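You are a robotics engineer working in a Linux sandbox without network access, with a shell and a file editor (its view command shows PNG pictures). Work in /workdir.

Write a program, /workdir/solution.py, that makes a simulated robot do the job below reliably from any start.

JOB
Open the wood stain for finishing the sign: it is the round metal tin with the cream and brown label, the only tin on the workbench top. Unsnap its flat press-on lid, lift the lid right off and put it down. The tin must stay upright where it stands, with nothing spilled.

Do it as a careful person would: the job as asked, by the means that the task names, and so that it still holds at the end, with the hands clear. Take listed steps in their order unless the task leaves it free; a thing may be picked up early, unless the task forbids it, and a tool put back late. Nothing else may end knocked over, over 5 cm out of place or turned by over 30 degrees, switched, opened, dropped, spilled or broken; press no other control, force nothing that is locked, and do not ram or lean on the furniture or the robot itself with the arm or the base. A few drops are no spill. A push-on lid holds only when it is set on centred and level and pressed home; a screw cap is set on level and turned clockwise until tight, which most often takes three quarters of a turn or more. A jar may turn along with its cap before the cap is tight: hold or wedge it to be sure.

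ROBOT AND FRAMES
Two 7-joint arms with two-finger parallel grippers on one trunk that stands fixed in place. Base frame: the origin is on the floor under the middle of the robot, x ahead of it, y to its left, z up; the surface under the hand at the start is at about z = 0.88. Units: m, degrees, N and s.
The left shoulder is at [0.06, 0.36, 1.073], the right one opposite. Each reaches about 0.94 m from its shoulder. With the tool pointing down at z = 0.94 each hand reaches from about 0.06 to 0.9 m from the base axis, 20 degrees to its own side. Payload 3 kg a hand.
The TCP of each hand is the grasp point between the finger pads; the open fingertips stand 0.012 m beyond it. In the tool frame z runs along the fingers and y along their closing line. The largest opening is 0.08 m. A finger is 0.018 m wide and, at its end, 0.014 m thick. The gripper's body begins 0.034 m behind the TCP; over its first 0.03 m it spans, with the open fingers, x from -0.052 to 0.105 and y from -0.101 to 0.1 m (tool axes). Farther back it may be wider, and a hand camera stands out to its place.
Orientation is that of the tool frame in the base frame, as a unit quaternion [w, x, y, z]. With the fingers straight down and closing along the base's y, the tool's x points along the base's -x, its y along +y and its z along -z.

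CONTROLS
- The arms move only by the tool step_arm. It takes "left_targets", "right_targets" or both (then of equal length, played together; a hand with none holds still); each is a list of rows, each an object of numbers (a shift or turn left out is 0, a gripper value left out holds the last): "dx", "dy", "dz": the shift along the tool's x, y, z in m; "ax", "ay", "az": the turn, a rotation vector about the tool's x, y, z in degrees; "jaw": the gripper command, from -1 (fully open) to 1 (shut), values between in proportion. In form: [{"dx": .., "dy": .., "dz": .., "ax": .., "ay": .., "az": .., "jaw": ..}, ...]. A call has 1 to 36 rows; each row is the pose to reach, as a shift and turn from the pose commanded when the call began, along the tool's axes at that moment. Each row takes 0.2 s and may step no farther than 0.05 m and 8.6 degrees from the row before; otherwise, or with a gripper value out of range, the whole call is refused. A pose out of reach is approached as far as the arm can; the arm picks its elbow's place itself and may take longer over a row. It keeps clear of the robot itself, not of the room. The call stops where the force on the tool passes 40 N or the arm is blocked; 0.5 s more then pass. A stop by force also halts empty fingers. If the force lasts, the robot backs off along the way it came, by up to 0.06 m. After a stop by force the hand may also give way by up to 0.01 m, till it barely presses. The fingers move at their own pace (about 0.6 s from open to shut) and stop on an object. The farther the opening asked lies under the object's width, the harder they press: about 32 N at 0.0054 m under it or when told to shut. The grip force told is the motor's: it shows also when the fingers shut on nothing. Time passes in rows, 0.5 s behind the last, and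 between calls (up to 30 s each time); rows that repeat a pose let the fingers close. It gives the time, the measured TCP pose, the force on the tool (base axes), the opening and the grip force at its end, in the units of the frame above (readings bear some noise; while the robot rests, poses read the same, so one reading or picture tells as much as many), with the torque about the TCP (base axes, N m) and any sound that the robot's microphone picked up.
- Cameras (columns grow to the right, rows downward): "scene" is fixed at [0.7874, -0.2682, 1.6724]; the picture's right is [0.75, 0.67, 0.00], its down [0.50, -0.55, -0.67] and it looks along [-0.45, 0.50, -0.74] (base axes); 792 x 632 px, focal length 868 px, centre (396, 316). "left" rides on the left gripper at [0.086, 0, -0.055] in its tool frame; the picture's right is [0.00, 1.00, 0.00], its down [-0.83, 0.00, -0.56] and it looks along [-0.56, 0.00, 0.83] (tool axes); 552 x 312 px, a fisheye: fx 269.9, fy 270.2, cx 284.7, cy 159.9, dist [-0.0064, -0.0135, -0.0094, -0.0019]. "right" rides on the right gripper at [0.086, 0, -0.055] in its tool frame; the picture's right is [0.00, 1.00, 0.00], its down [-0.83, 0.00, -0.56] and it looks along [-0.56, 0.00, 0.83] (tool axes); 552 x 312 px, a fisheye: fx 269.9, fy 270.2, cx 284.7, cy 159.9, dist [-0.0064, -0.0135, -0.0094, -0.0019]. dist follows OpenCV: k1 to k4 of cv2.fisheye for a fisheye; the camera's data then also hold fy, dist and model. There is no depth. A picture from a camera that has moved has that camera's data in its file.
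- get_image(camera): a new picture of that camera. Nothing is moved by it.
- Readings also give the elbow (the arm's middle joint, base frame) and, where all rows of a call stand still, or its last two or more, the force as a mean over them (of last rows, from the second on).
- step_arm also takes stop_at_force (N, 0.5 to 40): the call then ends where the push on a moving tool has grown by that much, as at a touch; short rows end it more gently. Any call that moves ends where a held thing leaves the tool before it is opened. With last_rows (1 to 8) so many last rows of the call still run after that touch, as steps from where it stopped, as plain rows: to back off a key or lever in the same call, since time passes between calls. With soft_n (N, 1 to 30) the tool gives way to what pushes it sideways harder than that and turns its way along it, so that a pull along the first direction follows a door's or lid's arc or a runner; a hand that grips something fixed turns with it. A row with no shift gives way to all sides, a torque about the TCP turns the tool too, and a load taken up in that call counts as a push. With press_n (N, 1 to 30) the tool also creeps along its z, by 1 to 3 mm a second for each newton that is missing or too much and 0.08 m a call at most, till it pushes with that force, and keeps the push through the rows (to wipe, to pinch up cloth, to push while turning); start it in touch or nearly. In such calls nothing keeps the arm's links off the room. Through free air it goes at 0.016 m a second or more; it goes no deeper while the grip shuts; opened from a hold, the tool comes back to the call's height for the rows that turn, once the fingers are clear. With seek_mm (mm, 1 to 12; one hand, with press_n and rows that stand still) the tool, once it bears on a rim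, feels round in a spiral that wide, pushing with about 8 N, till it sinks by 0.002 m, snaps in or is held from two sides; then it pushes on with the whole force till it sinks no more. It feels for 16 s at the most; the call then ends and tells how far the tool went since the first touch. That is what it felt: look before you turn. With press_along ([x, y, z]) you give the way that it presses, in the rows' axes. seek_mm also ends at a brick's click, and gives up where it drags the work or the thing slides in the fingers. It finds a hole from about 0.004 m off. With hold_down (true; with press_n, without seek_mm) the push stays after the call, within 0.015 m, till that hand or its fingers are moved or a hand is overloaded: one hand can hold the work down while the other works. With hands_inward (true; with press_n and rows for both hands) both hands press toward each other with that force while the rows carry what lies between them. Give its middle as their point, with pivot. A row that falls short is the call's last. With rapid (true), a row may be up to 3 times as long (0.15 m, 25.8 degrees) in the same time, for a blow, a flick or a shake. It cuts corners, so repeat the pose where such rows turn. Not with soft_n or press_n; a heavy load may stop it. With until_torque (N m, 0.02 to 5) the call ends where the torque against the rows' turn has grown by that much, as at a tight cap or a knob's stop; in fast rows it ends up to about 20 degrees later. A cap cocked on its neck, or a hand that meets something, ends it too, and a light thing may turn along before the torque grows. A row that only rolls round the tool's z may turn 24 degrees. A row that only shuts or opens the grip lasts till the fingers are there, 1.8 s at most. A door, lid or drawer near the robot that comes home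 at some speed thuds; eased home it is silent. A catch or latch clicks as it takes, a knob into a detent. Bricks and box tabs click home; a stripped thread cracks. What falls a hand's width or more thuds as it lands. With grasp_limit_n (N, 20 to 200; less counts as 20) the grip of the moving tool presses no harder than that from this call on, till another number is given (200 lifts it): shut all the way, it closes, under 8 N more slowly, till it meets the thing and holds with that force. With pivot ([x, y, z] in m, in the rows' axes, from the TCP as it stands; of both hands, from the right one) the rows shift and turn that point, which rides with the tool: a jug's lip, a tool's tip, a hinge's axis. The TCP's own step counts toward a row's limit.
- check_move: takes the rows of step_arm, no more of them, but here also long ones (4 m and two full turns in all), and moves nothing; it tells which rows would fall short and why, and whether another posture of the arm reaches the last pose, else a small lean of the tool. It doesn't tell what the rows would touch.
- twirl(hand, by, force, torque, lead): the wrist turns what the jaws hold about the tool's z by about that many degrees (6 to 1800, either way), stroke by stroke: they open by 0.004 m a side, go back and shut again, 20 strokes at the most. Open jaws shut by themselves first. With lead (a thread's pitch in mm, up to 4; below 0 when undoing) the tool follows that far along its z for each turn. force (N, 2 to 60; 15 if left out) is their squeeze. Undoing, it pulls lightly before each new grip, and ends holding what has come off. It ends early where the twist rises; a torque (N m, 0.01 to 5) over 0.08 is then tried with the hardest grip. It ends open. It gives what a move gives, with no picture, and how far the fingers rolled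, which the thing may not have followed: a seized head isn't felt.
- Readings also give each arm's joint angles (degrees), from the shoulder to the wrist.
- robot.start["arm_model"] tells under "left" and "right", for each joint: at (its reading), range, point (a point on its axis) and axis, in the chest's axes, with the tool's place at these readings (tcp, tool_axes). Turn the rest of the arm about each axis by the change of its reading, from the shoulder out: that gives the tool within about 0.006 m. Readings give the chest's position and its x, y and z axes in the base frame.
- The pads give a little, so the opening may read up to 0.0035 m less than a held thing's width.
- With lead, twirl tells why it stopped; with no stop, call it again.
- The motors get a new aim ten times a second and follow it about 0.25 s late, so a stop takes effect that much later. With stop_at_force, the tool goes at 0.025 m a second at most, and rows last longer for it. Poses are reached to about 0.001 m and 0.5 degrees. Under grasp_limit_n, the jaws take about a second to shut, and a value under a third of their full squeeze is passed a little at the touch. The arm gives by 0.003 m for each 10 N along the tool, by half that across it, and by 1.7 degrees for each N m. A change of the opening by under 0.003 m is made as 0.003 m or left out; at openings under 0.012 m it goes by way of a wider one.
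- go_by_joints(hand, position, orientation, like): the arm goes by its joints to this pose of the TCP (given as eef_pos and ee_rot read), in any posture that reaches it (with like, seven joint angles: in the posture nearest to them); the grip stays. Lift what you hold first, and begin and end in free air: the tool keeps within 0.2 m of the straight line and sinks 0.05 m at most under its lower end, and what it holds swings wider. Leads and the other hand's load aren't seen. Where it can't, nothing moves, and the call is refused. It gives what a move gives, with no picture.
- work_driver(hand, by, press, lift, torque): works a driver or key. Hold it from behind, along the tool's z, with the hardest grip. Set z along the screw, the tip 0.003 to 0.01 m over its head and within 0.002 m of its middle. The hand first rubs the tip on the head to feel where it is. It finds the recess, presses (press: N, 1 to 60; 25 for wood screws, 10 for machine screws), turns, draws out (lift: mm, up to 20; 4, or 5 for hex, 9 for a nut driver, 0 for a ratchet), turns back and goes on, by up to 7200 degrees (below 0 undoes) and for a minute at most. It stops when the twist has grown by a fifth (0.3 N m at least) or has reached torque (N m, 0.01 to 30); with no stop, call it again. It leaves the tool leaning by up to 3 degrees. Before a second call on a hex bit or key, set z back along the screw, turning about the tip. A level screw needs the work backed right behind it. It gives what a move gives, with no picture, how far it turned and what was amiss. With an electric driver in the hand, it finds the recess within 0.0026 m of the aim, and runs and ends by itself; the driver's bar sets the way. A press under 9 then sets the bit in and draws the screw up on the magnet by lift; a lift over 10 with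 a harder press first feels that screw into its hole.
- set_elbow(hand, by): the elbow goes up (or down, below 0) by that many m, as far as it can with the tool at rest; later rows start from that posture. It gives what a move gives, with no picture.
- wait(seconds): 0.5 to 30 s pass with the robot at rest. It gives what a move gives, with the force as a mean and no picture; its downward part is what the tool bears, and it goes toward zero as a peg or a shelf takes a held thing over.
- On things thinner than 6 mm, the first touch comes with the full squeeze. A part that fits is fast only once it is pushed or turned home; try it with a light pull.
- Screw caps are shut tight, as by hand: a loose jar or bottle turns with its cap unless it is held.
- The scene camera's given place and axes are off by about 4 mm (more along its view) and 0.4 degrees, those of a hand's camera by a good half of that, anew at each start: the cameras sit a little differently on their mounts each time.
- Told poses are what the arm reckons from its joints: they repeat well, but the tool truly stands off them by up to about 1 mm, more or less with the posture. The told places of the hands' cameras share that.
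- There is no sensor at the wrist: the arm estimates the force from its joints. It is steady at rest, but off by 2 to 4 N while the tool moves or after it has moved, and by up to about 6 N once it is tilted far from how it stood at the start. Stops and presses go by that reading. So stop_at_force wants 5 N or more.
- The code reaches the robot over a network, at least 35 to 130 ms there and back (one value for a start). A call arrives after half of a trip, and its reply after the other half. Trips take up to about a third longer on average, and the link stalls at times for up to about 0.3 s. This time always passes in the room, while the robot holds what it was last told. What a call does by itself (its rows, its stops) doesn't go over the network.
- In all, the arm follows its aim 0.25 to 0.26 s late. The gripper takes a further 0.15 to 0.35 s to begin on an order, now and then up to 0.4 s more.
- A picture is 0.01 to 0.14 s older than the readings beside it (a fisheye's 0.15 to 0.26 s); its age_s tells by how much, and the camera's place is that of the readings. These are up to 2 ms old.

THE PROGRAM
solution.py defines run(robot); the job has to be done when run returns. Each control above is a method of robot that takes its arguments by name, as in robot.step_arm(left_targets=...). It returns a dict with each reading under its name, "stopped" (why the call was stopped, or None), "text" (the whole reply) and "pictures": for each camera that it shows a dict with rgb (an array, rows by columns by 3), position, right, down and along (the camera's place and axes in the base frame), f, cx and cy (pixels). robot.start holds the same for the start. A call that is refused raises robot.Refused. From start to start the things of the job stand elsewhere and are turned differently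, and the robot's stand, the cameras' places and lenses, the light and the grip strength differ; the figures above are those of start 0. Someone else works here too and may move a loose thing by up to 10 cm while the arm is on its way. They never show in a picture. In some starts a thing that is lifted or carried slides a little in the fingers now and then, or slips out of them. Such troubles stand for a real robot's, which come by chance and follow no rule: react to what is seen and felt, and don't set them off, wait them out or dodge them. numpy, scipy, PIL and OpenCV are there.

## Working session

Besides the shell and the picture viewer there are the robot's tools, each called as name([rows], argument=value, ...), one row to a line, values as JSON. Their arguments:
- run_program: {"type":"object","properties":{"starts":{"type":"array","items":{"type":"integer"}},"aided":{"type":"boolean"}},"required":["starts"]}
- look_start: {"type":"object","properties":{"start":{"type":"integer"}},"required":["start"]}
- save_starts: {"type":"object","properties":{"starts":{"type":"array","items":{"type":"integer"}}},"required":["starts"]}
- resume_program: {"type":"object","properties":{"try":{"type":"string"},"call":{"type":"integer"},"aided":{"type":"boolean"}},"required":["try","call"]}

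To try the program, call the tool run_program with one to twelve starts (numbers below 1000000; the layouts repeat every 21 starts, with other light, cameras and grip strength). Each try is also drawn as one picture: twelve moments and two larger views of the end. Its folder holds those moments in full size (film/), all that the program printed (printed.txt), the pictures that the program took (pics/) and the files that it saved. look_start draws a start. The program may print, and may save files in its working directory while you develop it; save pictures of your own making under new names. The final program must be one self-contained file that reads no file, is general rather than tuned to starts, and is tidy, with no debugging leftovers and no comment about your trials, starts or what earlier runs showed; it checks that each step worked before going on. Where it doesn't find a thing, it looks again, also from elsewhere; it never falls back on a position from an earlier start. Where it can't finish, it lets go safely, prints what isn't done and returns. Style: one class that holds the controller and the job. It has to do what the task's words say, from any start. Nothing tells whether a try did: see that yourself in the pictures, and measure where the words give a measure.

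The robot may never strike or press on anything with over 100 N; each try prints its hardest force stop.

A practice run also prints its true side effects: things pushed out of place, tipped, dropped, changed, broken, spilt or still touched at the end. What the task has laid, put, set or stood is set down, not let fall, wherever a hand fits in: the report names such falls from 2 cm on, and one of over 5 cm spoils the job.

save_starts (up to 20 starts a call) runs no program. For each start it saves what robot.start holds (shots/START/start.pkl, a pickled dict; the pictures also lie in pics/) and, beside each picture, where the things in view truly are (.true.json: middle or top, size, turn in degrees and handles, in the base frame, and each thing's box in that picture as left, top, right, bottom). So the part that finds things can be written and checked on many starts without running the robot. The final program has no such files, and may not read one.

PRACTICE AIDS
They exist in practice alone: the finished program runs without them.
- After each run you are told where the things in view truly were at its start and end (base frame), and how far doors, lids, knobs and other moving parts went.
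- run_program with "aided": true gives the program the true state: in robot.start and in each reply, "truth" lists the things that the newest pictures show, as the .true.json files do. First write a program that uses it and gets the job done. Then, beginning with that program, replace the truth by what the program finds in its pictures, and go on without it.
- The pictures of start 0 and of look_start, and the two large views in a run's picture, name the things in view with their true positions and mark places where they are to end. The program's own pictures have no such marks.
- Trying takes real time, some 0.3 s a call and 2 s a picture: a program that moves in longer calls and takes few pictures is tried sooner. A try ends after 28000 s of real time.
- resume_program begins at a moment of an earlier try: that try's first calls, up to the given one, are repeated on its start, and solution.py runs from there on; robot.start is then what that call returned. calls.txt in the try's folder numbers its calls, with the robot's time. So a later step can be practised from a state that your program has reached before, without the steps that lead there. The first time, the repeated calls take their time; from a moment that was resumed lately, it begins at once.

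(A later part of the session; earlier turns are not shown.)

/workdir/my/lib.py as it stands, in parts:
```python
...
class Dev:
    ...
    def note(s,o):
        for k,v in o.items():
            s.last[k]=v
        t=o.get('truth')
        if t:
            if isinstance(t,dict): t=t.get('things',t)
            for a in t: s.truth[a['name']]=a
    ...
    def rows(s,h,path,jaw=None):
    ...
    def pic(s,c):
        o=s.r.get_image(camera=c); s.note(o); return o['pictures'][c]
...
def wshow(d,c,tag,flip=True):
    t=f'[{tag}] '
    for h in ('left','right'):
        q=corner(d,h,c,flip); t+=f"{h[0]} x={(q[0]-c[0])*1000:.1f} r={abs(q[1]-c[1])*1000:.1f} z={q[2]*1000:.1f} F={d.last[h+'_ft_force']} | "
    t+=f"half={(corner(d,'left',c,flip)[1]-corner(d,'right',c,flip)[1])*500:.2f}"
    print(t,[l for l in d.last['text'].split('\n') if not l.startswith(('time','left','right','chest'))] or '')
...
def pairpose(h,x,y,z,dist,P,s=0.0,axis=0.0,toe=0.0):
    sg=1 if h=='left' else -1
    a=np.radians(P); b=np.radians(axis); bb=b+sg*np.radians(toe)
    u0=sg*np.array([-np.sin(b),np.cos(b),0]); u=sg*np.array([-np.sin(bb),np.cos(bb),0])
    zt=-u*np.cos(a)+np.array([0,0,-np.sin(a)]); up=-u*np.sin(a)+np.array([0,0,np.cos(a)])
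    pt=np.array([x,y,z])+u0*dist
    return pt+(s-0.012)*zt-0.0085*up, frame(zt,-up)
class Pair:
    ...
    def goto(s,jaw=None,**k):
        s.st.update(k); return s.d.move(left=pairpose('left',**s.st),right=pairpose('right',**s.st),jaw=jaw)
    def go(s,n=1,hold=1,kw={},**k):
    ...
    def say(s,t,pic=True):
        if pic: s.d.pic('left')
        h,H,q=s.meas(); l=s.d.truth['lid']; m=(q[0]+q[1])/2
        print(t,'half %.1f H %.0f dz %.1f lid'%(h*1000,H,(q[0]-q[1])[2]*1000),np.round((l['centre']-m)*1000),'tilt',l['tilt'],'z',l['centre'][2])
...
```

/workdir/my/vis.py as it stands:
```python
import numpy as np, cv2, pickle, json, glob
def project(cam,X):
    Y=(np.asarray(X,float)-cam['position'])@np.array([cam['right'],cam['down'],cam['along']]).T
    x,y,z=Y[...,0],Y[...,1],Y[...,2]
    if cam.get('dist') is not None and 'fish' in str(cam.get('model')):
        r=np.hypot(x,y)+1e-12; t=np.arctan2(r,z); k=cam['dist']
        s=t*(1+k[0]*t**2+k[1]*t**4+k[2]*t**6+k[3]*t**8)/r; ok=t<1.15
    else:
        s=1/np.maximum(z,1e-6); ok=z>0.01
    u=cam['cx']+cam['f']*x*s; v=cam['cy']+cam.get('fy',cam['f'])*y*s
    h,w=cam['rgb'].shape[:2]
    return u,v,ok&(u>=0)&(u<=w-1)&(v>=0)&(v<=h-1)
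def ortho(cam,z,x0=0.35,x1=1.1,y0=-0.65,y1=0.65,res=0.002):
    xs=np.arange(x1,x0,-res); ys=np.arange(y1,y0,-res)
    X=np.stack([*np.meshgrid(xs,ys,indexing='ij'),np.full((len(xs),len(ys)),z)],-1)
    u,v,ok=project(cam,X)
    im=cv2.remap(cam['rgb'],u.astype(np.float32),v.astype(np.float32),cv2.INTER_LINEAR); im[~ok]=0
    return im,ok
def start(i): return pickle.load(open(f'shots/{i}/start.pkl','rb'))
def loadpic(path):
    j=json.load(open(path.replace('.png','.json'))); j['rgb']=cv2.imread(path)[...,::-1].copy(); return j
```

View /workdir/start0/pics/000_scene.png

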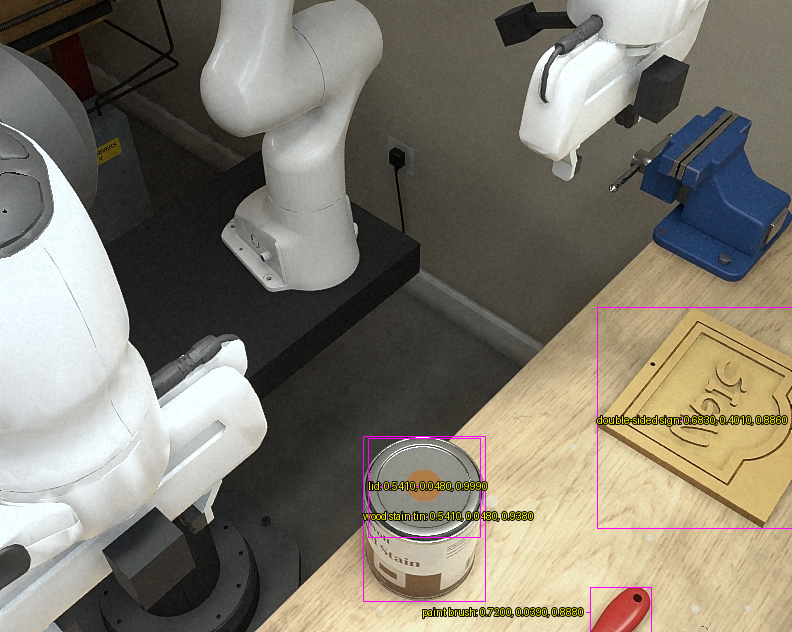

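```bash
cd /workdir; cat my/grid.py; cat my/sheet.py; ls runs/019_start0 runs/019_start0/pics; cat runs/019_start0/printed.txt; python3 my/maps.py
```

```text
import sys,cv2,numpy as np
# usage: grid.py scale cols files...
s=float(sys.argv[1]); cols=int(sys.argv[2]); ims=[cv2.imread(f) for f in sys.argv[3:]]
ims=[cv2.resize(i,None,fx=s,fy=s,interpolation=cv2.INTER_CUBIC if s>1 else cv2.INTER_AREA) for i in ims]
H=max(i.shape[0] for i in ims); W=max(i.shape[1] for i in ims)
ims=[cv2.copyMakeBorder(i,0,H-i.shape[0],0,W-i.shape[1],0) for i in ims]
for i,f in zip(ims,sys.argv[3:]): cv2.putText(i,f.split('/')[-1] if 'runs' not in f else f.split('/')[1][4:]+' '+f.split('/')[-1],(4,14),0,0.45,(0,0,255),1)
while len(ims)%cols: ims.append(np.zeros_like(ims[0]))
cv2.imwrite('my/a.png',np.vstack([np.hstack(ims[k:k+cols]) for k in range(0,len(ims),cols)]))
import json,pickle,numpy as np,cv2,sys
rows=[]
for i in map(int,sys.argv[1:]):
    s=pickle.load(open(f'shots/{i}/start.pkl','rb'))
    p=s['pictures']
    w=np.vstack([p['left']['rgb'],np.zeros((8,552,3),np.uint8),p['right']['rgb']])
    r=np.hstack([p['scene']['rgb'],w]).copy()
    cv2.putText(r,str(i),(5,35),0,1.2,(255,0,0),2)
    rows.append(r)
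cv2.imwrite('my/a.png',np.vstack(rows)[...,::-1])
runs/019_start0:
calls.txt
film
film.png
pics
printed.txt
solution.py

runs/019_start0/pics:
000_left.json
000_left.png
000_right.json
000_right.png
000_scene.json
000_scene.png
003_left.json
003_left.png
013_left.json
013_left.png
015_left.json
015_left.png
seat 51.5 7.2/7.3 POP after H=13
sq half 43.7 H 15 z 12.3/11.9 0 lid rel [ 0.  0. 18.] tilt 3
up half 43.1 H 11 z 40.9/39.3 0 lid rel [ 1.  0. 47.] tilt 3
{'wood stain tin': [0.106, 0.106, 0.117], 'lid': [0.105, 0.105, 0.004], 'pencil': [0.172, 0.008, 0.008], 'index card': [0.127, 0.076, 0.002], 'double-sided sign': [0.221, 0.192, 0.012], 'rubber stamp': [0.062, 0.032, 0.078], 'paint brush': [0.22, 0.051, 0.017], 'stirring rod': [0.25, 0.007, 0.007], 'paper cup': [0.09, 0.088, 0.112], 'funnel': [0.135, 0.115, 0.125], 'steel parts dish': [0.15, 0.146, 0.042], 'glue bottle': [0.066, 0.042, 0.175], 'oil can': [0.186, 0.078, 0.186]}
```

View /workdir/my/a.png

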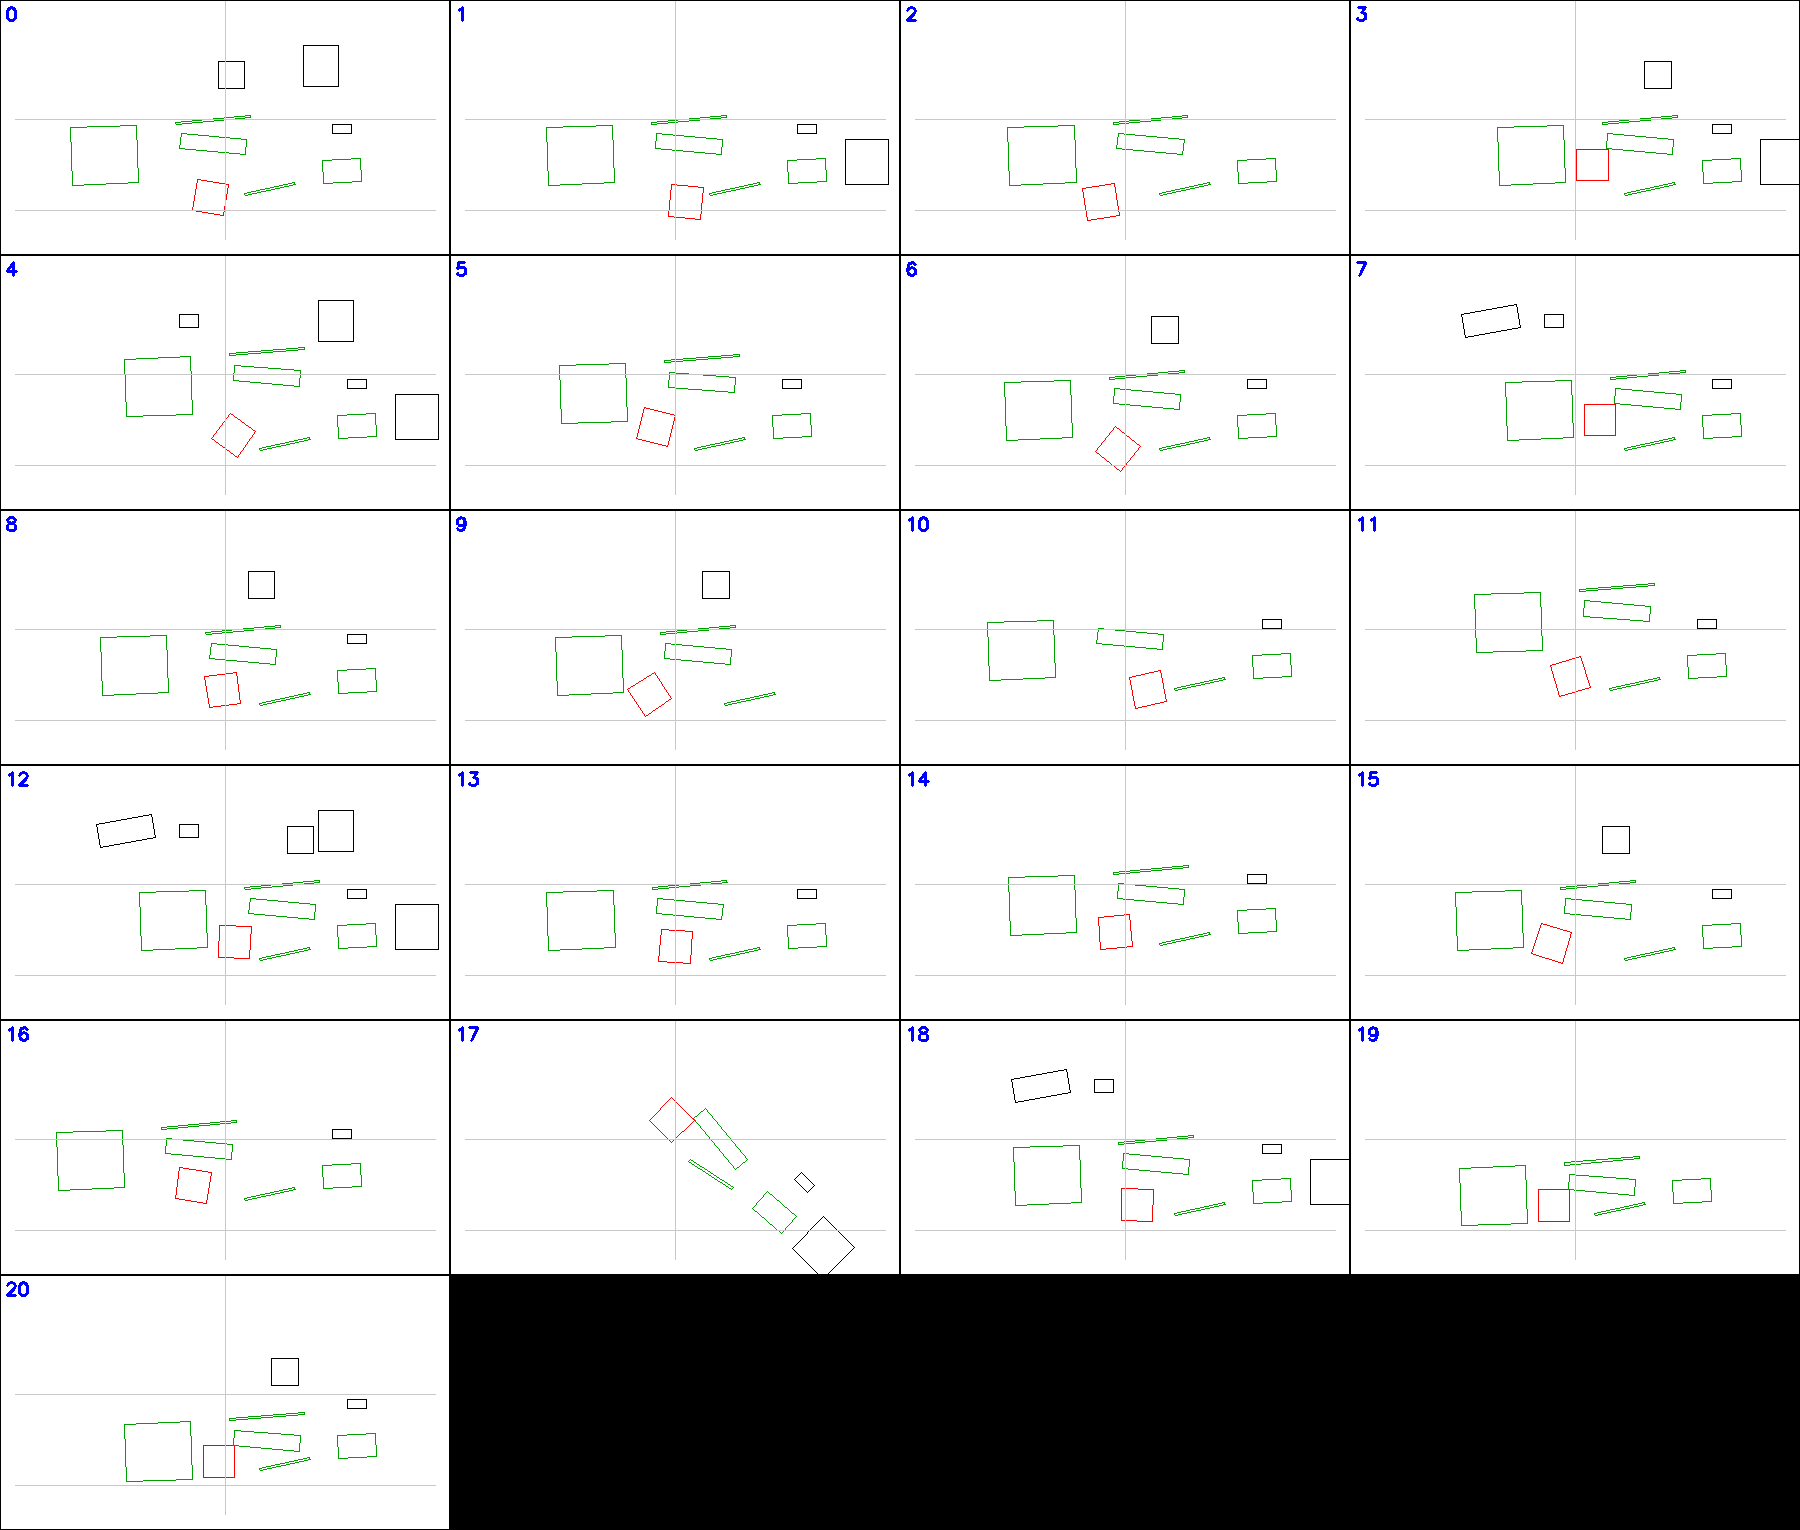

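```bash
cd /workdir; ls runs/020_start3/pics; cat runs/020_start3/printed.txt; cat runs/020_start3/calls.txt | cut -c1-150; python3 my/grid.py 1 3 runs/020_start3/pics/0*_left.png; cp my/a.png my/b.png
```

```text
000_left.json
000_left.png
000_right.json
000_right.png
000_scene.json
000_scene.png
003_left.json
003_left.png
015_left.json
015_left.png
017_left.json
017_left.png
019_left.json
019_left.png
023_left.json
023_left.png
026_left.json
026_left.png
028_left.json
028_left.png
030_left.json
030_left.png
032_left.json
032_left.png
035_left.json
035_left.png
039_left.json
039_left.png
up half 44.8 H 14 dz -1.9 lid [-2. -2. 13.] tilt 5 z 1.064
66 half 52.8 H 13 dz -2.4 lid [-3. -2. -1.] tilt 6 z 1.063
75 half 52.4 H 12 dz -2.7 lid [-3. -1. -1.] tilt 7 z 1.063
over half 52.3 H 21 dz 0.7 lid [-2.  1. -0.] tilt 5 z 1.064
down half 52.6 H 20 dz 3.8 lid [-3.  1. -0.] tilt 4 z 0.902
slack half 52.7 H 3 dz -0.1 lid [-2.  1.  0.] tilt 5 z 0.902
0.054 half 53.8 H -0 dz -0.4 lid [  2.   3. -20.] tilt 0 z 0.882
0.056 half 55.9 H -0 dz -0.2 lid [  2.   3. -20.] tilt 0 z 0.882
0.058 half 57.8 H 0 dz -0.6 lid [  2.   3. -20.] tilt 0 z 0.882
end half 62.8 H -1 dz 0.5 lid [   2.    3. -169.] tilt 0 z 0.882
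1 3.3 s step_arm
2 4.5 s step_arm
3 4.7 s get_image
4 6.3 s step_arm
5 8.3 s step_arm
6 9.5 s step_arm
7 10.7 s step_arm
8 11.7 s step_arm
9 12.7 s step_arm
10 13.9 s step_arm
11 16.7 s step_arm
12 16.8 s get_image
13 18.8 s step_arm
14 18.9 s get_image
15 21.0 s step_arm
16 21.1 s get_image
17 30.0 s step_arm
18 30.8 s step_arm
19 30.9 s get_image
20 35.7 s step_arm
21 35.8 s get_image
22 37.2 s step_arm
23 37.3 s get_image
24 38.9 s step_arm
25 39.0 s get_image
26 40.6 s step_arm
27 40.8 s get_image
28 42.4 s step_arm
29 42.5 s get_image
30 43.9 s step_arm
31 45.9 s step_arm
32 46.0 s get_image
```

```bash
cd /workdir; for i in 19 20 21 22; do echo "--- e$i"; cat my/e$i.py; done; for d in runs/022* runs/023*; do echo $d; cut -c1-170 $d/printed.txt; done
```

```text
--- e19
def run(robot):
    d=Dev(robot)
    c=np.array(d.truth['lid']['centre'])
    p=Pair(d,x=0.75,y=c[1],z=1.12,dist=0.1,P=58)
    p.goto(jaw=1)
    for P in (52,58):
      for toe in (0,4,6,8,10,12,14):
        st=dict(p.st,x=c[0],z=0.997,dist=0.045,P=P,toe=toe)
        o=robot.check_move(**{h+'_targets':d.rows(h,[pairpose(h,**st)]) for h in ('left','right')})
        print(P,toe,o['text'][:330].replace('\n',' / '))
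    print({k:v for k,v in o.items() if k!='text'})
    print(robot.start['arm_model']['left'])
--- e20
def run(robot):
    d=Dev(robot)
    c=np.array(d.truth['lid']['centre'])
    P=55; TOE=12; DX=-0.052*np.sin(np.radians(TOE)); K=-0.052*(1-np.cos(np.radians(TOE)))
    p=Pair(d,x=c[0]-0.05,y=c[1],z=1.12,dist=0.13,P=P); p.st['toe']=TOE
    p.goto(jaw=1); p.goto(dist=0.07,z=1.02,x=c[0]+DX); d.pic('left')
    c=np.array(d.truth['lid']['centre'])
    p.go(x=c[0]+DX,y=c[1],dist=0.057+K,z=0.9983,n=3,hold=2); wshow(d,c,'free')
    p.go(dist=0.0495+K,n=6); p.go(z=0.996,n=2); p.go(dist=0.047+K,z=0.9963,n=2); wshow(d,c,'seat')
    for r in np.arange(0.046,0.0345,-0.002):
        o=p.go(dist=r+K,z=0.997)
        if o['stopped'] or 'pop' in o['text']: break
    wshow(d,c,f'{r:.3f}')
    if 'pop' not in o['text']: print('NOPOP'); return
    p.say('pop')
    p.go(dist=0.036+K,z=0.999,n=2); p.say('sq'); p.go(z=1.05,n=10); p.say('up')
    S=0.0158; a=np.radians(P)
    p.st.update(s=S,dist=p.st['dist']+S*np.cos(a),z=1.05+S*np.sin(a))
    p.go(x=c[0]-0.08,toe=0,n=12); p.say('straight')
--- e21
def run(robot):
    d=Dev(robot)
    c=np.array(d.truth['lid']['centre'])
    P=58; TOE=13; PHI=np.radians(TOE+5); GAP=2*0.052*np.sin(PHI); r0=0.052*np.cos(PHI)
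    DX=-r0*np.sin(np.radians(TOE)); K=r0*np.cos(np.radians(TOE))-0.052
    p=Pair(d,x=c[0]-0.05,y=c[1],z=1.12,dist=0.13,P=P); p.st['toe']=TOE
    p.goto(jaw=1-GAP/0.04); p.goto(dist=0.07,z=1.02,x=c[0]+DX); d.pic('left')
    c=np.array(d.truth['lid']['centre'])
    p.go(x=c[0]+DX,y=c[1],dist=0.057+K,z=0.9983,n=3,hold=2); wshow(d,c,'free')
    p.go(dist=0.0495+K,n=6); p.go(z=0.996,n=2); p.go(dist=0.047+K,z=0.9963,n=2); wshow(d,c,'seat')
    for r in np.arange(0.046,0.0345,-0.002):
        o=p.go(dist=r+K,z=0.997)
        if o['stopped'] or 'pop' in o['text']: break
    wshow(d,c,f'{r:.3f}')
    if 'pop' not in o['text']: print('NOPOP'); return
    p.say('pop')
    p.go(dist=0.043+K,z=1.002,n=2); p.say('sq'); p.go(z=1.03,n=10); p.say('up')
--- e22
def run(robot):
    d=Dev(robot)
    c=np.array(d.truth['lid']['centre'])
    P=58; TOE=13; PHI=np.radians(TOE+14); GAP=2*0.052*np.sin(PHI); r0=0.052*np.cos(PHI)
    DX=-r0*np.sin(np.radians(TOE)); K=r0*np.cos(np.radians(TOE))-0.052
    p=Pair(d,x=c[0]-0.05,y=c[1],z=1.12,dist=0.13,P=P); p.st['toe']=TOE
    p.goto(jaw=1-GAP/0.04); p.goto(dist=0.07,z=1.02,x=c[0]+DX); d.pic('left')
    c=np.array(d.truth['lid']['centre'])
    p.go(x=c[0]+DX,y=c[1],dist=0.057+K,z=0.9983,n=3,hold=2)
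    p.go(dist=0.0495+K,n=6); p.go(z=0.996,n=2); p.go(dist=0.047+K,z=0.9963,n=2)
    for r in np.arange(0.046,0.0345,-0.002):
        o=p.go(dist=r+K,z=0.997)
        if o['stopped'] or 'pop' in o['text']: break
    wshow(d,c,f'{r:.3f}')
    if 'pop' not in o['text']: print('NOPOP'); return
    p.say('pop')
    S=0.012; a=np.radians(P); dist=0.052+K-S*np.cos(a)
    p.go(dist=dist,z=1.002,n=2); p.say('sq'); p.go(z=1.03,n=6); p.say('up')
    p.st.update(s=S,dist=p.st['dist']+S*np.cos(a),z=1.03+S*np.sin(a))
    p.go(x=c[0]-0.06,toe=0,dist=r0,n=8); p.say('straight')
    p.go(P=66,x=c[0]-0.08,n=5); p.say('66')
    p.go(dist=r0-0.002,n=2); p.say('66 sq')
    p.go(P=74,x=c[0]-0.1,n=5); p.say('74')
    p.go(dist=r0-0.005,n=2); p.say('74 sq')
    d.note(robot.wait(seconds=3)); p.say('wait')
runs/022_start0
[free] l x=-10.4 r=56.2 z=998.7 F=[-0.3, 1.9, 1.6] | r x=-11.3 r=56.1 z=997.6 F=[0.4, 1.3, 1.7] | half=56.15 
[seat] l x=-10.8 r=47.4 z=997.5 F=[-3.6, 6.9, 3.7] | r x=-10.9 r=48.2 z=997.3 F=[0.3, -5.0, 2.0] | half=47.76 
[0.036] l x=-8.9 r=44.7 z=997.5 F=[-3.6, 25.3, 1.4] | r x=-7.9 r=45.9 z=997.5 F=[0.4, -23.2, -0.5] | half=45.30 
NOPOP
runs/022_start17
[free] l x=-10.2 r=56.1 z=997.9 F=[0.7, 0.3, 0.4] | r x=-11.2 r=56.0 z=998.4 F=[1.6, 0.1, 2.5] | half=56.06 
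[seat] l x=-9.3 r=50.4 z=998.0 F=[-1.5, 7.9, 0.5] | r x=-10.4 r=50.7 z=996.2 F=[-0.2, -6.9, 1.8] | half=50.53 
[0.036] l x=-7.4 r=45.7 z=998.3 F=[-0.9, 18.4, -2.4] | r x=-7.2 r=45.7 z=996.6 F=[1.2, -17.3, -0.4] | half=45.74 
NOPOP
runs/022_start4
[free] l x=-11.4 r=56.0 z=998.6 F=[-0.8, 0.5, 1.6] | r x=-10.6 r=56.2 z=997.5 F=[-0.5, 0.4, 1.7] | half=56.07 
[seat] l x=-10.1 r=48.5 z=997.8 F=[-2.1, 5.6, 1.8] | r x=-10.8 r=48.0 z=996.9 F=[-4.2, -6.6, 3.5] | half=48.22 
[0.036] l x=-6.9 r=46.2 z=997.7 F=[-3.5, 22.8, 1.8] | r x=-7.3 r=46.0 z=997.0 F=[-2.4, -23.4, -1.4] | half=46.06 
NOPOP
runs/023_start0
[free] l x=-11.3 r=52.7 z=998.3 F=[-0.9, 2.0, 1.4] | r x=-11.1 r=53.6 z=997.8 F=[1.8, 1.5, 0.6] | half=53.13 
[seat] l x=-10.7 r=47.2 z=997.6 F=[-2.9, 11.8, 3.9] | r x=-10.5 r=47.5 z=997.4 F=[0.1, -9.8, 2.7] | half=47.36 
[0.042] l x=-10.0 r=42.1 z=1000.4 F=[-2.4, 12.5, 6.5] | r x=-10.2 r=42.0 z=1000.7 F=[-1.2, -11.3, 4.6] | half=42.07 ['heard: pop']
pop half 42.1 H 12 dz -0.4 lid [14.  1. 11.] tilt 1 z 1.012
sq half 39.2 H 3 dz 0.2 lid [24.  6. 13.] tilt 14 z 1.016
up half 39.3 H -0 dz -0.1 lid [ 42.  -1. -31.] tilt 0 z 0.999
runs/023_start17
[free] l x=-11.2 r=54.0 z=998.7 F=[0.2, 1.5, -0.7] | r x=-11.4 r=53.4 z=998.3 F=[1.0, 1.1, 1.4] | half=53.67 
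[seat] l x=-10.2 r=47.4 z=998.1 F=[-0.4, 7.9, 0.7] | r x=-10.2 r=47.6 z=996.1 F=[-0.6, -6.8, 1.1] | half=47.50 
[0.038] l x=-8.9 r=39.8 z=1002.7 F=[-1.4, 10.6, 4.3] | r x=-9.2 r=39.2 z=1002.2 F=[-0.2, -6.8, 6.4] | half=39.53 ['heard: pop']
pop half 39.5 H 9 dz 0.5 lid [11.  6. 14.] tilt 6 z 1.016
sq half 39.7 H 1 dz 1.0 lid [10.  5. 13.] tilt 7 z 1.016
up half 40.0 H 1 dz 0.1 lid [11.  6. 12.] tilt 7 z 1.042
runs/023_start4
[free] l x=-11.5 r=53.6 z=998.7 F=[0.0, -0.2, 1.5] | r x=-10.8 r=52.7 z=997.9 F=[-1.4, -0.5, 1.7] | half=53.14 
[seat] l x=-10.2 r=48.0 z=997.8 F=[-1.5, 11.2, 1.6] | r x=-9.9 r=48.0 z=996.8 F=[-2.1, -10.2, 2.7] | half=48.02 
[0.040] l x=-9.5 r=41.3 z=1001.5 F=[-2.6, 11.6, 8.3] | r x=-9.1 r=40.6 z=1001.2 F=[-0.7, -9.7, 6.4] | half=40.98 ['heard: pop']
pop half 41.0 H 11 dz 0.3 lid [16. -5. 12.] tilt 10 z 1.013
sq half 40.3 H 4 dz -0.4 lid [35. -4.  6.] tilt 13 z 1.009
up half 40.5 H 3 dz -0.3 lid [36. -4.  6.] tilt 13 z 1.036
```

```bash
cd /workdir; cat > my/e24.py <<'EOF'
def run(robot):
    d=Dev(robot)
    c=np.array(d.truth['lid']['centre'])
    OFF=0.0455; P=56
    p=Pair(d,x=c[0]-OFF-0.04,y=c[1],z=1.12,dist=0.13,P=P)
    p.goto(jaw=-1); p.goto(dist=0.07,z=1.02,x=c[0]-OFF); d.pic('left')
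    c=np.array(d.truth['lid']['centre'])
    st=dict(p.st,x=c[0]-OFF,z=0.997,dist=0.04)
    print(robot.check_move(**{h+'_targets':d.rows(h,[pairpose(h,**st)]) for h in ('left','right')})['text'][:300])
    p.go(x=c[0]-OFF,y=c[1],dist=0.057,z=0.9983,n=3,hold=2); wshow(d,c,'free')
    p.go(dist=0.0495,n=6); p.go(z=0.996,n=2); p.go(dist=0.047,z=0.9963,n=2); wshow(d,c,'seat')
    for r in np.arange(0.046,0.0345,-0.002):
        o=p.go(dist=r,z=0.997)
        if o['stopped'] or 'pop' in o['text']: break
    wshow(d,c,f'{r:.3f}')
    p.say('pop')
    if 'pop' not in o['text']: print('NOPOP'); return
    p.go(dist=0.038,z=0.999,n=2); p.say('sq'); p.go(z=1.04,n=8); p.say('up')
    S=0.0158; a=np.radians(P)
    p.st.update(s=S,dist=0.038+S*np.cos(a),z=1.04+S*np.sin(a))
    p.go(x=c[0]-OFF-0.06,n=8); p.say('back')
    p.go(P=66,n=6); p.say('66'); p.go(P=75,x=c[0]-OFF-0.1,n=6); p.say('75')
    d.note(robot.wait(seconds=5)); p.say('wait')
EOF
cat my/lib.py my/e24.py > solution.py
```

```text
(no output)
```

run_program(starts=[17,4,0], aided=true)

```text
start 17: the program ran to its end; ended at 18 s after 15 calls; force stops 0; side effects: stain tin is still touched; stain tin/cap is still touched; picture: runs/026_start17/film.png
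truly, at the start (base frame, m): wood stain tin middle [0.866, 0.011, 0.938], turned -45.0 degrees; index card middle [0.559, -0.332, 0.881], turned -131.0 degrees; rubber stamp middle [0.658, -0.431, 0.919], turned -135.0 degrees; pencil middle [0.686, -0.12, 0.884], turned -123.0 degrees; steel parts dish middle [0.439, -0.495, 0.901], turned -45.0 degrees; paint brush middle [0.803, -0.152, 0.888], turned -140.0 degrees; lid middle [0.866, 0.011, 0.999], turned -45.0 degrees; right workbench drawer middle [0.663, -0.28, 0.759], slid to 0.0 (shut 0.0, open 0.385)
truly, at the end (base frame, m): wood stain tin middle [0.891, 0.011, 0.938], turned -46.0 degrees; lid middle [0.891, 0.011, 0.999], turned -46.0 degrees; paint brush middle [0.803, -0.152, 0.888], turned -140.0 degrees; pencil middle [0.686, -0.12, 0.884], turned -123.0 degrees; stirring rod middle [0.859, -0.208, 0.883], turned -130.0 degrees; double-sided sign middle [1.032, 0.13, 0.886], turned -133.0 degrees; glue bottle middle [1.202, -0.183, 0.967], turned -135.0 degrees; index card middle [0.559, -0.332, 0.881], turned -131.0 degrees; rubber stamp middle [0.658, -0.431, 0.919], turned -135.0 degrees
truly, parts that move: right workbench drawer slides from 0 (shut) to 385 (open) mm: 0 at the start, 0 to 0 on the way, 0 at the end; left workbench drawer slides from 0 (shut) to 385 (open) mm: 0 at the start, 0 to 0 on the way, 0 at the end
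every row is in reach
[free] l x=-45.6 r=56.8 z=998.1 F=[0.4, 0.7, -1.3] | r x=-45.7 r=57.2 z=998.5 F=[2.6, 1.1, 1.9] | half=57.05 
[seat] l x=-43.4 r=51.1 z=997.9 F=[-2.4, 8.7, 0.8] | r x=-44.6 r=51.6 z=996.1 F=[0.0, -6.2, 1.5] | half=51.36 
[0.036] l x=-41.8 r=45.7 z=998.5 F=[-0.4, 16.7, -2.1] | r x=-41.3 r=43.8 z=1000.7 F=[0.7, -12.8, 5.7] | half=44.73 
pop half 44.7 H 15 dz -2.2 lid [67. -1. -1.] tilt 0 z 0.999
NOPOP

start 4: the program ran to its end; ended at 30 s after 25 calls; force stops 0; side effects: stain tin/cap is still touched; picture: runs/026_start4/film.png
truly, at the start (base frame, m): wood stain tin middle [0.599, -0.029, 0.938], turned -36.0 degrees; lid middle [0.599, -0.029, 0.999], turned -36.0 degrees; pencil middle [0.57, -0.2, 0.884], turned -78.0 degrees; index card middle [0.63, -0.44, 0.881], turned -86.0 degrees; double-sided sign middle [0.761, 0.222, 0.886], turned -88.0 degrees; rubber stamp middle [0.77, -0.44, 0.919], turned -90.0 degrees; paint brush middle [0.798, -0.14, 0.888], turned -95.0 degrees; right workbench drawer middle [0.667, -0.329, 0.759], slid to 0.0 (shut 0.0, open 0.385); stirring rod middle [0.878, -0.14, 0.883], turned -85.0 degrees; glue bottle middle [0.98, 0.12, 0.967], turned -90.0 degrees; steel parts dish middle [0.66, -0.64, 0.901], turned 0.0 degrees; funnel middle [0.98, -0.37, 0.942], turned 0.0 degrees
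truly, at the end (base frame, m): wood stain tin middle [0.6, -0.029, 0.938], turned -35.0 degrees; lid middle [0.498, -0.027, 1.048], turned -34.0 degrees; pencil middle [0.57, -0.2, 0.884], turned -78.0 degrees; paint brush middle [0.798, -0.14, 0.888], turned -95.0 degrees; double-sided sign middle [0.761, 0.222, 0.886], turned -88.0 degrees; index card middle [0.63, -0.44, 0.881], turned -86.0 degrees; right workbench drawer middle [0.667, -0.329, 0.759], slid to 0.0 (shut 0.0, open 0.385)
truly, parts that move: right workbench drawer slides from 0 (shut) to 385 (open) mm: 0 at the start, 0 to 0 on the way, 0 at the end
every row is in reach
[free] l x=-45.8 r=57.1 z=998.1 F=[-1.1, 0.5, 1.6] | r x=-45.3 r=56.9 z=997.8 F=[-0.1, -2.3, 2.2] | half=56.99 
[seat] l x=-44.1 r=50.9 z=997.6 F=[0.0, 7.5, 3.2] | r x=-44.4 r=51.5 z=996.8 F=[-0.1, -10.8, 4.0] | half=51.20 
[0.040] l x=-42.3 r=48.0 z=999.2 F=[-0.8, 16.4, 2.3] | r x=-42.5 r=47.5 z=998.9 F=[-2.8, -16.9, 2.8] | half=47.71 ['heard: pop']
pop half 47.7 H 17 dz 0.3 lid [42.  1.  6.] tilt 2 z 1.005
sq half 47.2 H 20 dz 0.3 lid [43. -0.  7.] tilt 3 z 1.006
up half 47.2 H 19 dz -0.1 lid [43. -0.  7.] tilt 4 z 1.047
back half 54.8 H 21 dz 0.8 lid [43.  1. -4.] tilt 4 z 1.049
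66 half 53.1 H 16 dz 1.1 lid [43.  2. -4.] tilt 5 z 1.049
75 half 52.2 H 15 dz 1.1 lid [43.  1. -5.] tilt 5 z 1.048
wait half 52.2 H 15 dz 1.4 lid [43.  2. -5.] tilt 6 z 1.048

start 0: the program ran to its end; ended at 30 s after 24 calls; force stops 0; side effects: none; picture: runs/026_start0/film.png
truly, at the start (base frame, m): wood stain tin middle [0.541, 0.048, 0.938], turned -9.0 degrees; lid middle [0.541, 0.048, 0.999], turned -9.0 degrees; pencil middle [0.57, -0.15, 0.884], turned -78.0 degrees; index card middle [0.63, -0.39, 0.881], turned -86.0 degrees; double-sided sign middle [0.683, 0.401, 0.886], turned -88.0 degrees; rubber stamp middle [0.77, -0.39, 0.919], turned -90.0 degrees; paint brush middle [0.72, 0.039, 0.888], turned -95.0 degrees
truly, at the end (base frame, m): wood stain tin middle [0.541, 0.048, 0.938], turned -10.0 degrees; lid middle [0.533, 0.036, 0.999], turned -19.0 degrees; pencil middle [0.57, -0.15, 0.884], turned -78.0 degrees; paint brush middle [0.72, 0.039, 0.888], turned -95.0 degrees; stirring rod middle [0.8, 0.039, 0.883], turned -85.0 degrees; double-sided sign middle [0.683, 0.401, 0.886], turned -88.0 degrees
every row is in reach
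[free] l x=-45.6 r=56.9 z=998.8 F=[-1.2, 1.1, 0.8] | r x=-45.7 r=57.0 z=998.1 F=[0.3, 1.7, 0.2] | half=56.94 
[seat] l x=-44.2 r=50.3 z=997.1 F=[-2.1, 10.0, 2.2] | r x=-44.0 r=50.7 z=997.6 F=[1.8, -8.2, 0.6] | half=50.54 
[0.042] l x=-44.8 r=45.7 z=1000.4 F=[-2.8, 10.7, 5.3] | r x=-43.5 r=46.7 z=999.7 F=[0.0, -9.3, 4.6] | half=46.20 ['heard: pop']
pop half 46.2 H 10 dz 0.7 lid [42. -2. 10.] tilt 3 z 1.01
sq half 43.2 H 14 dz 0.0 lid [42. -3. 13.] tilt 5 z 1.015
up half 38.3 H 0 dz 0.7 lid [ 43.  -5. -30.] tilt 57 z 1.01
back half 47.0 H 1 dz 0.1 lid [102.  -5. -44.] tilt 54 z 1.009
66 half 47.0 H 0 dz 0.8 lid [ 97. -12. -54.] tilt 0 z 0.999
75 half 47.7 H -0 dz -0.1 lid [138. -12. -54.] tilt 0 z 0.999
wait half 47.7 H -0 dz 0.1 lid [137. -12. -54.] tilt 0 z 0.999
```

```bash
cd /workdir; cat > my/o1.py <<'EOF'
import sys; sys.path.insert(0,'my')
from vis import *
rows=[]
for i in map(int,sys.argv[1:]):
    s=start(i); p=s['pictures']
    rows.append(np.hstack([ortho(p[c],0.88,x0=0.4,x1=0.95,y0=-0.6,y1=0.6,res=0.002)[0] for c in ('left','right','scene')]))
cv2.imwrite('my/a.png',np.vstack(rows)[...,::-1])
EOF
python3 my/o1.py 1 3 9 17 26
```

```text
(no output)
```

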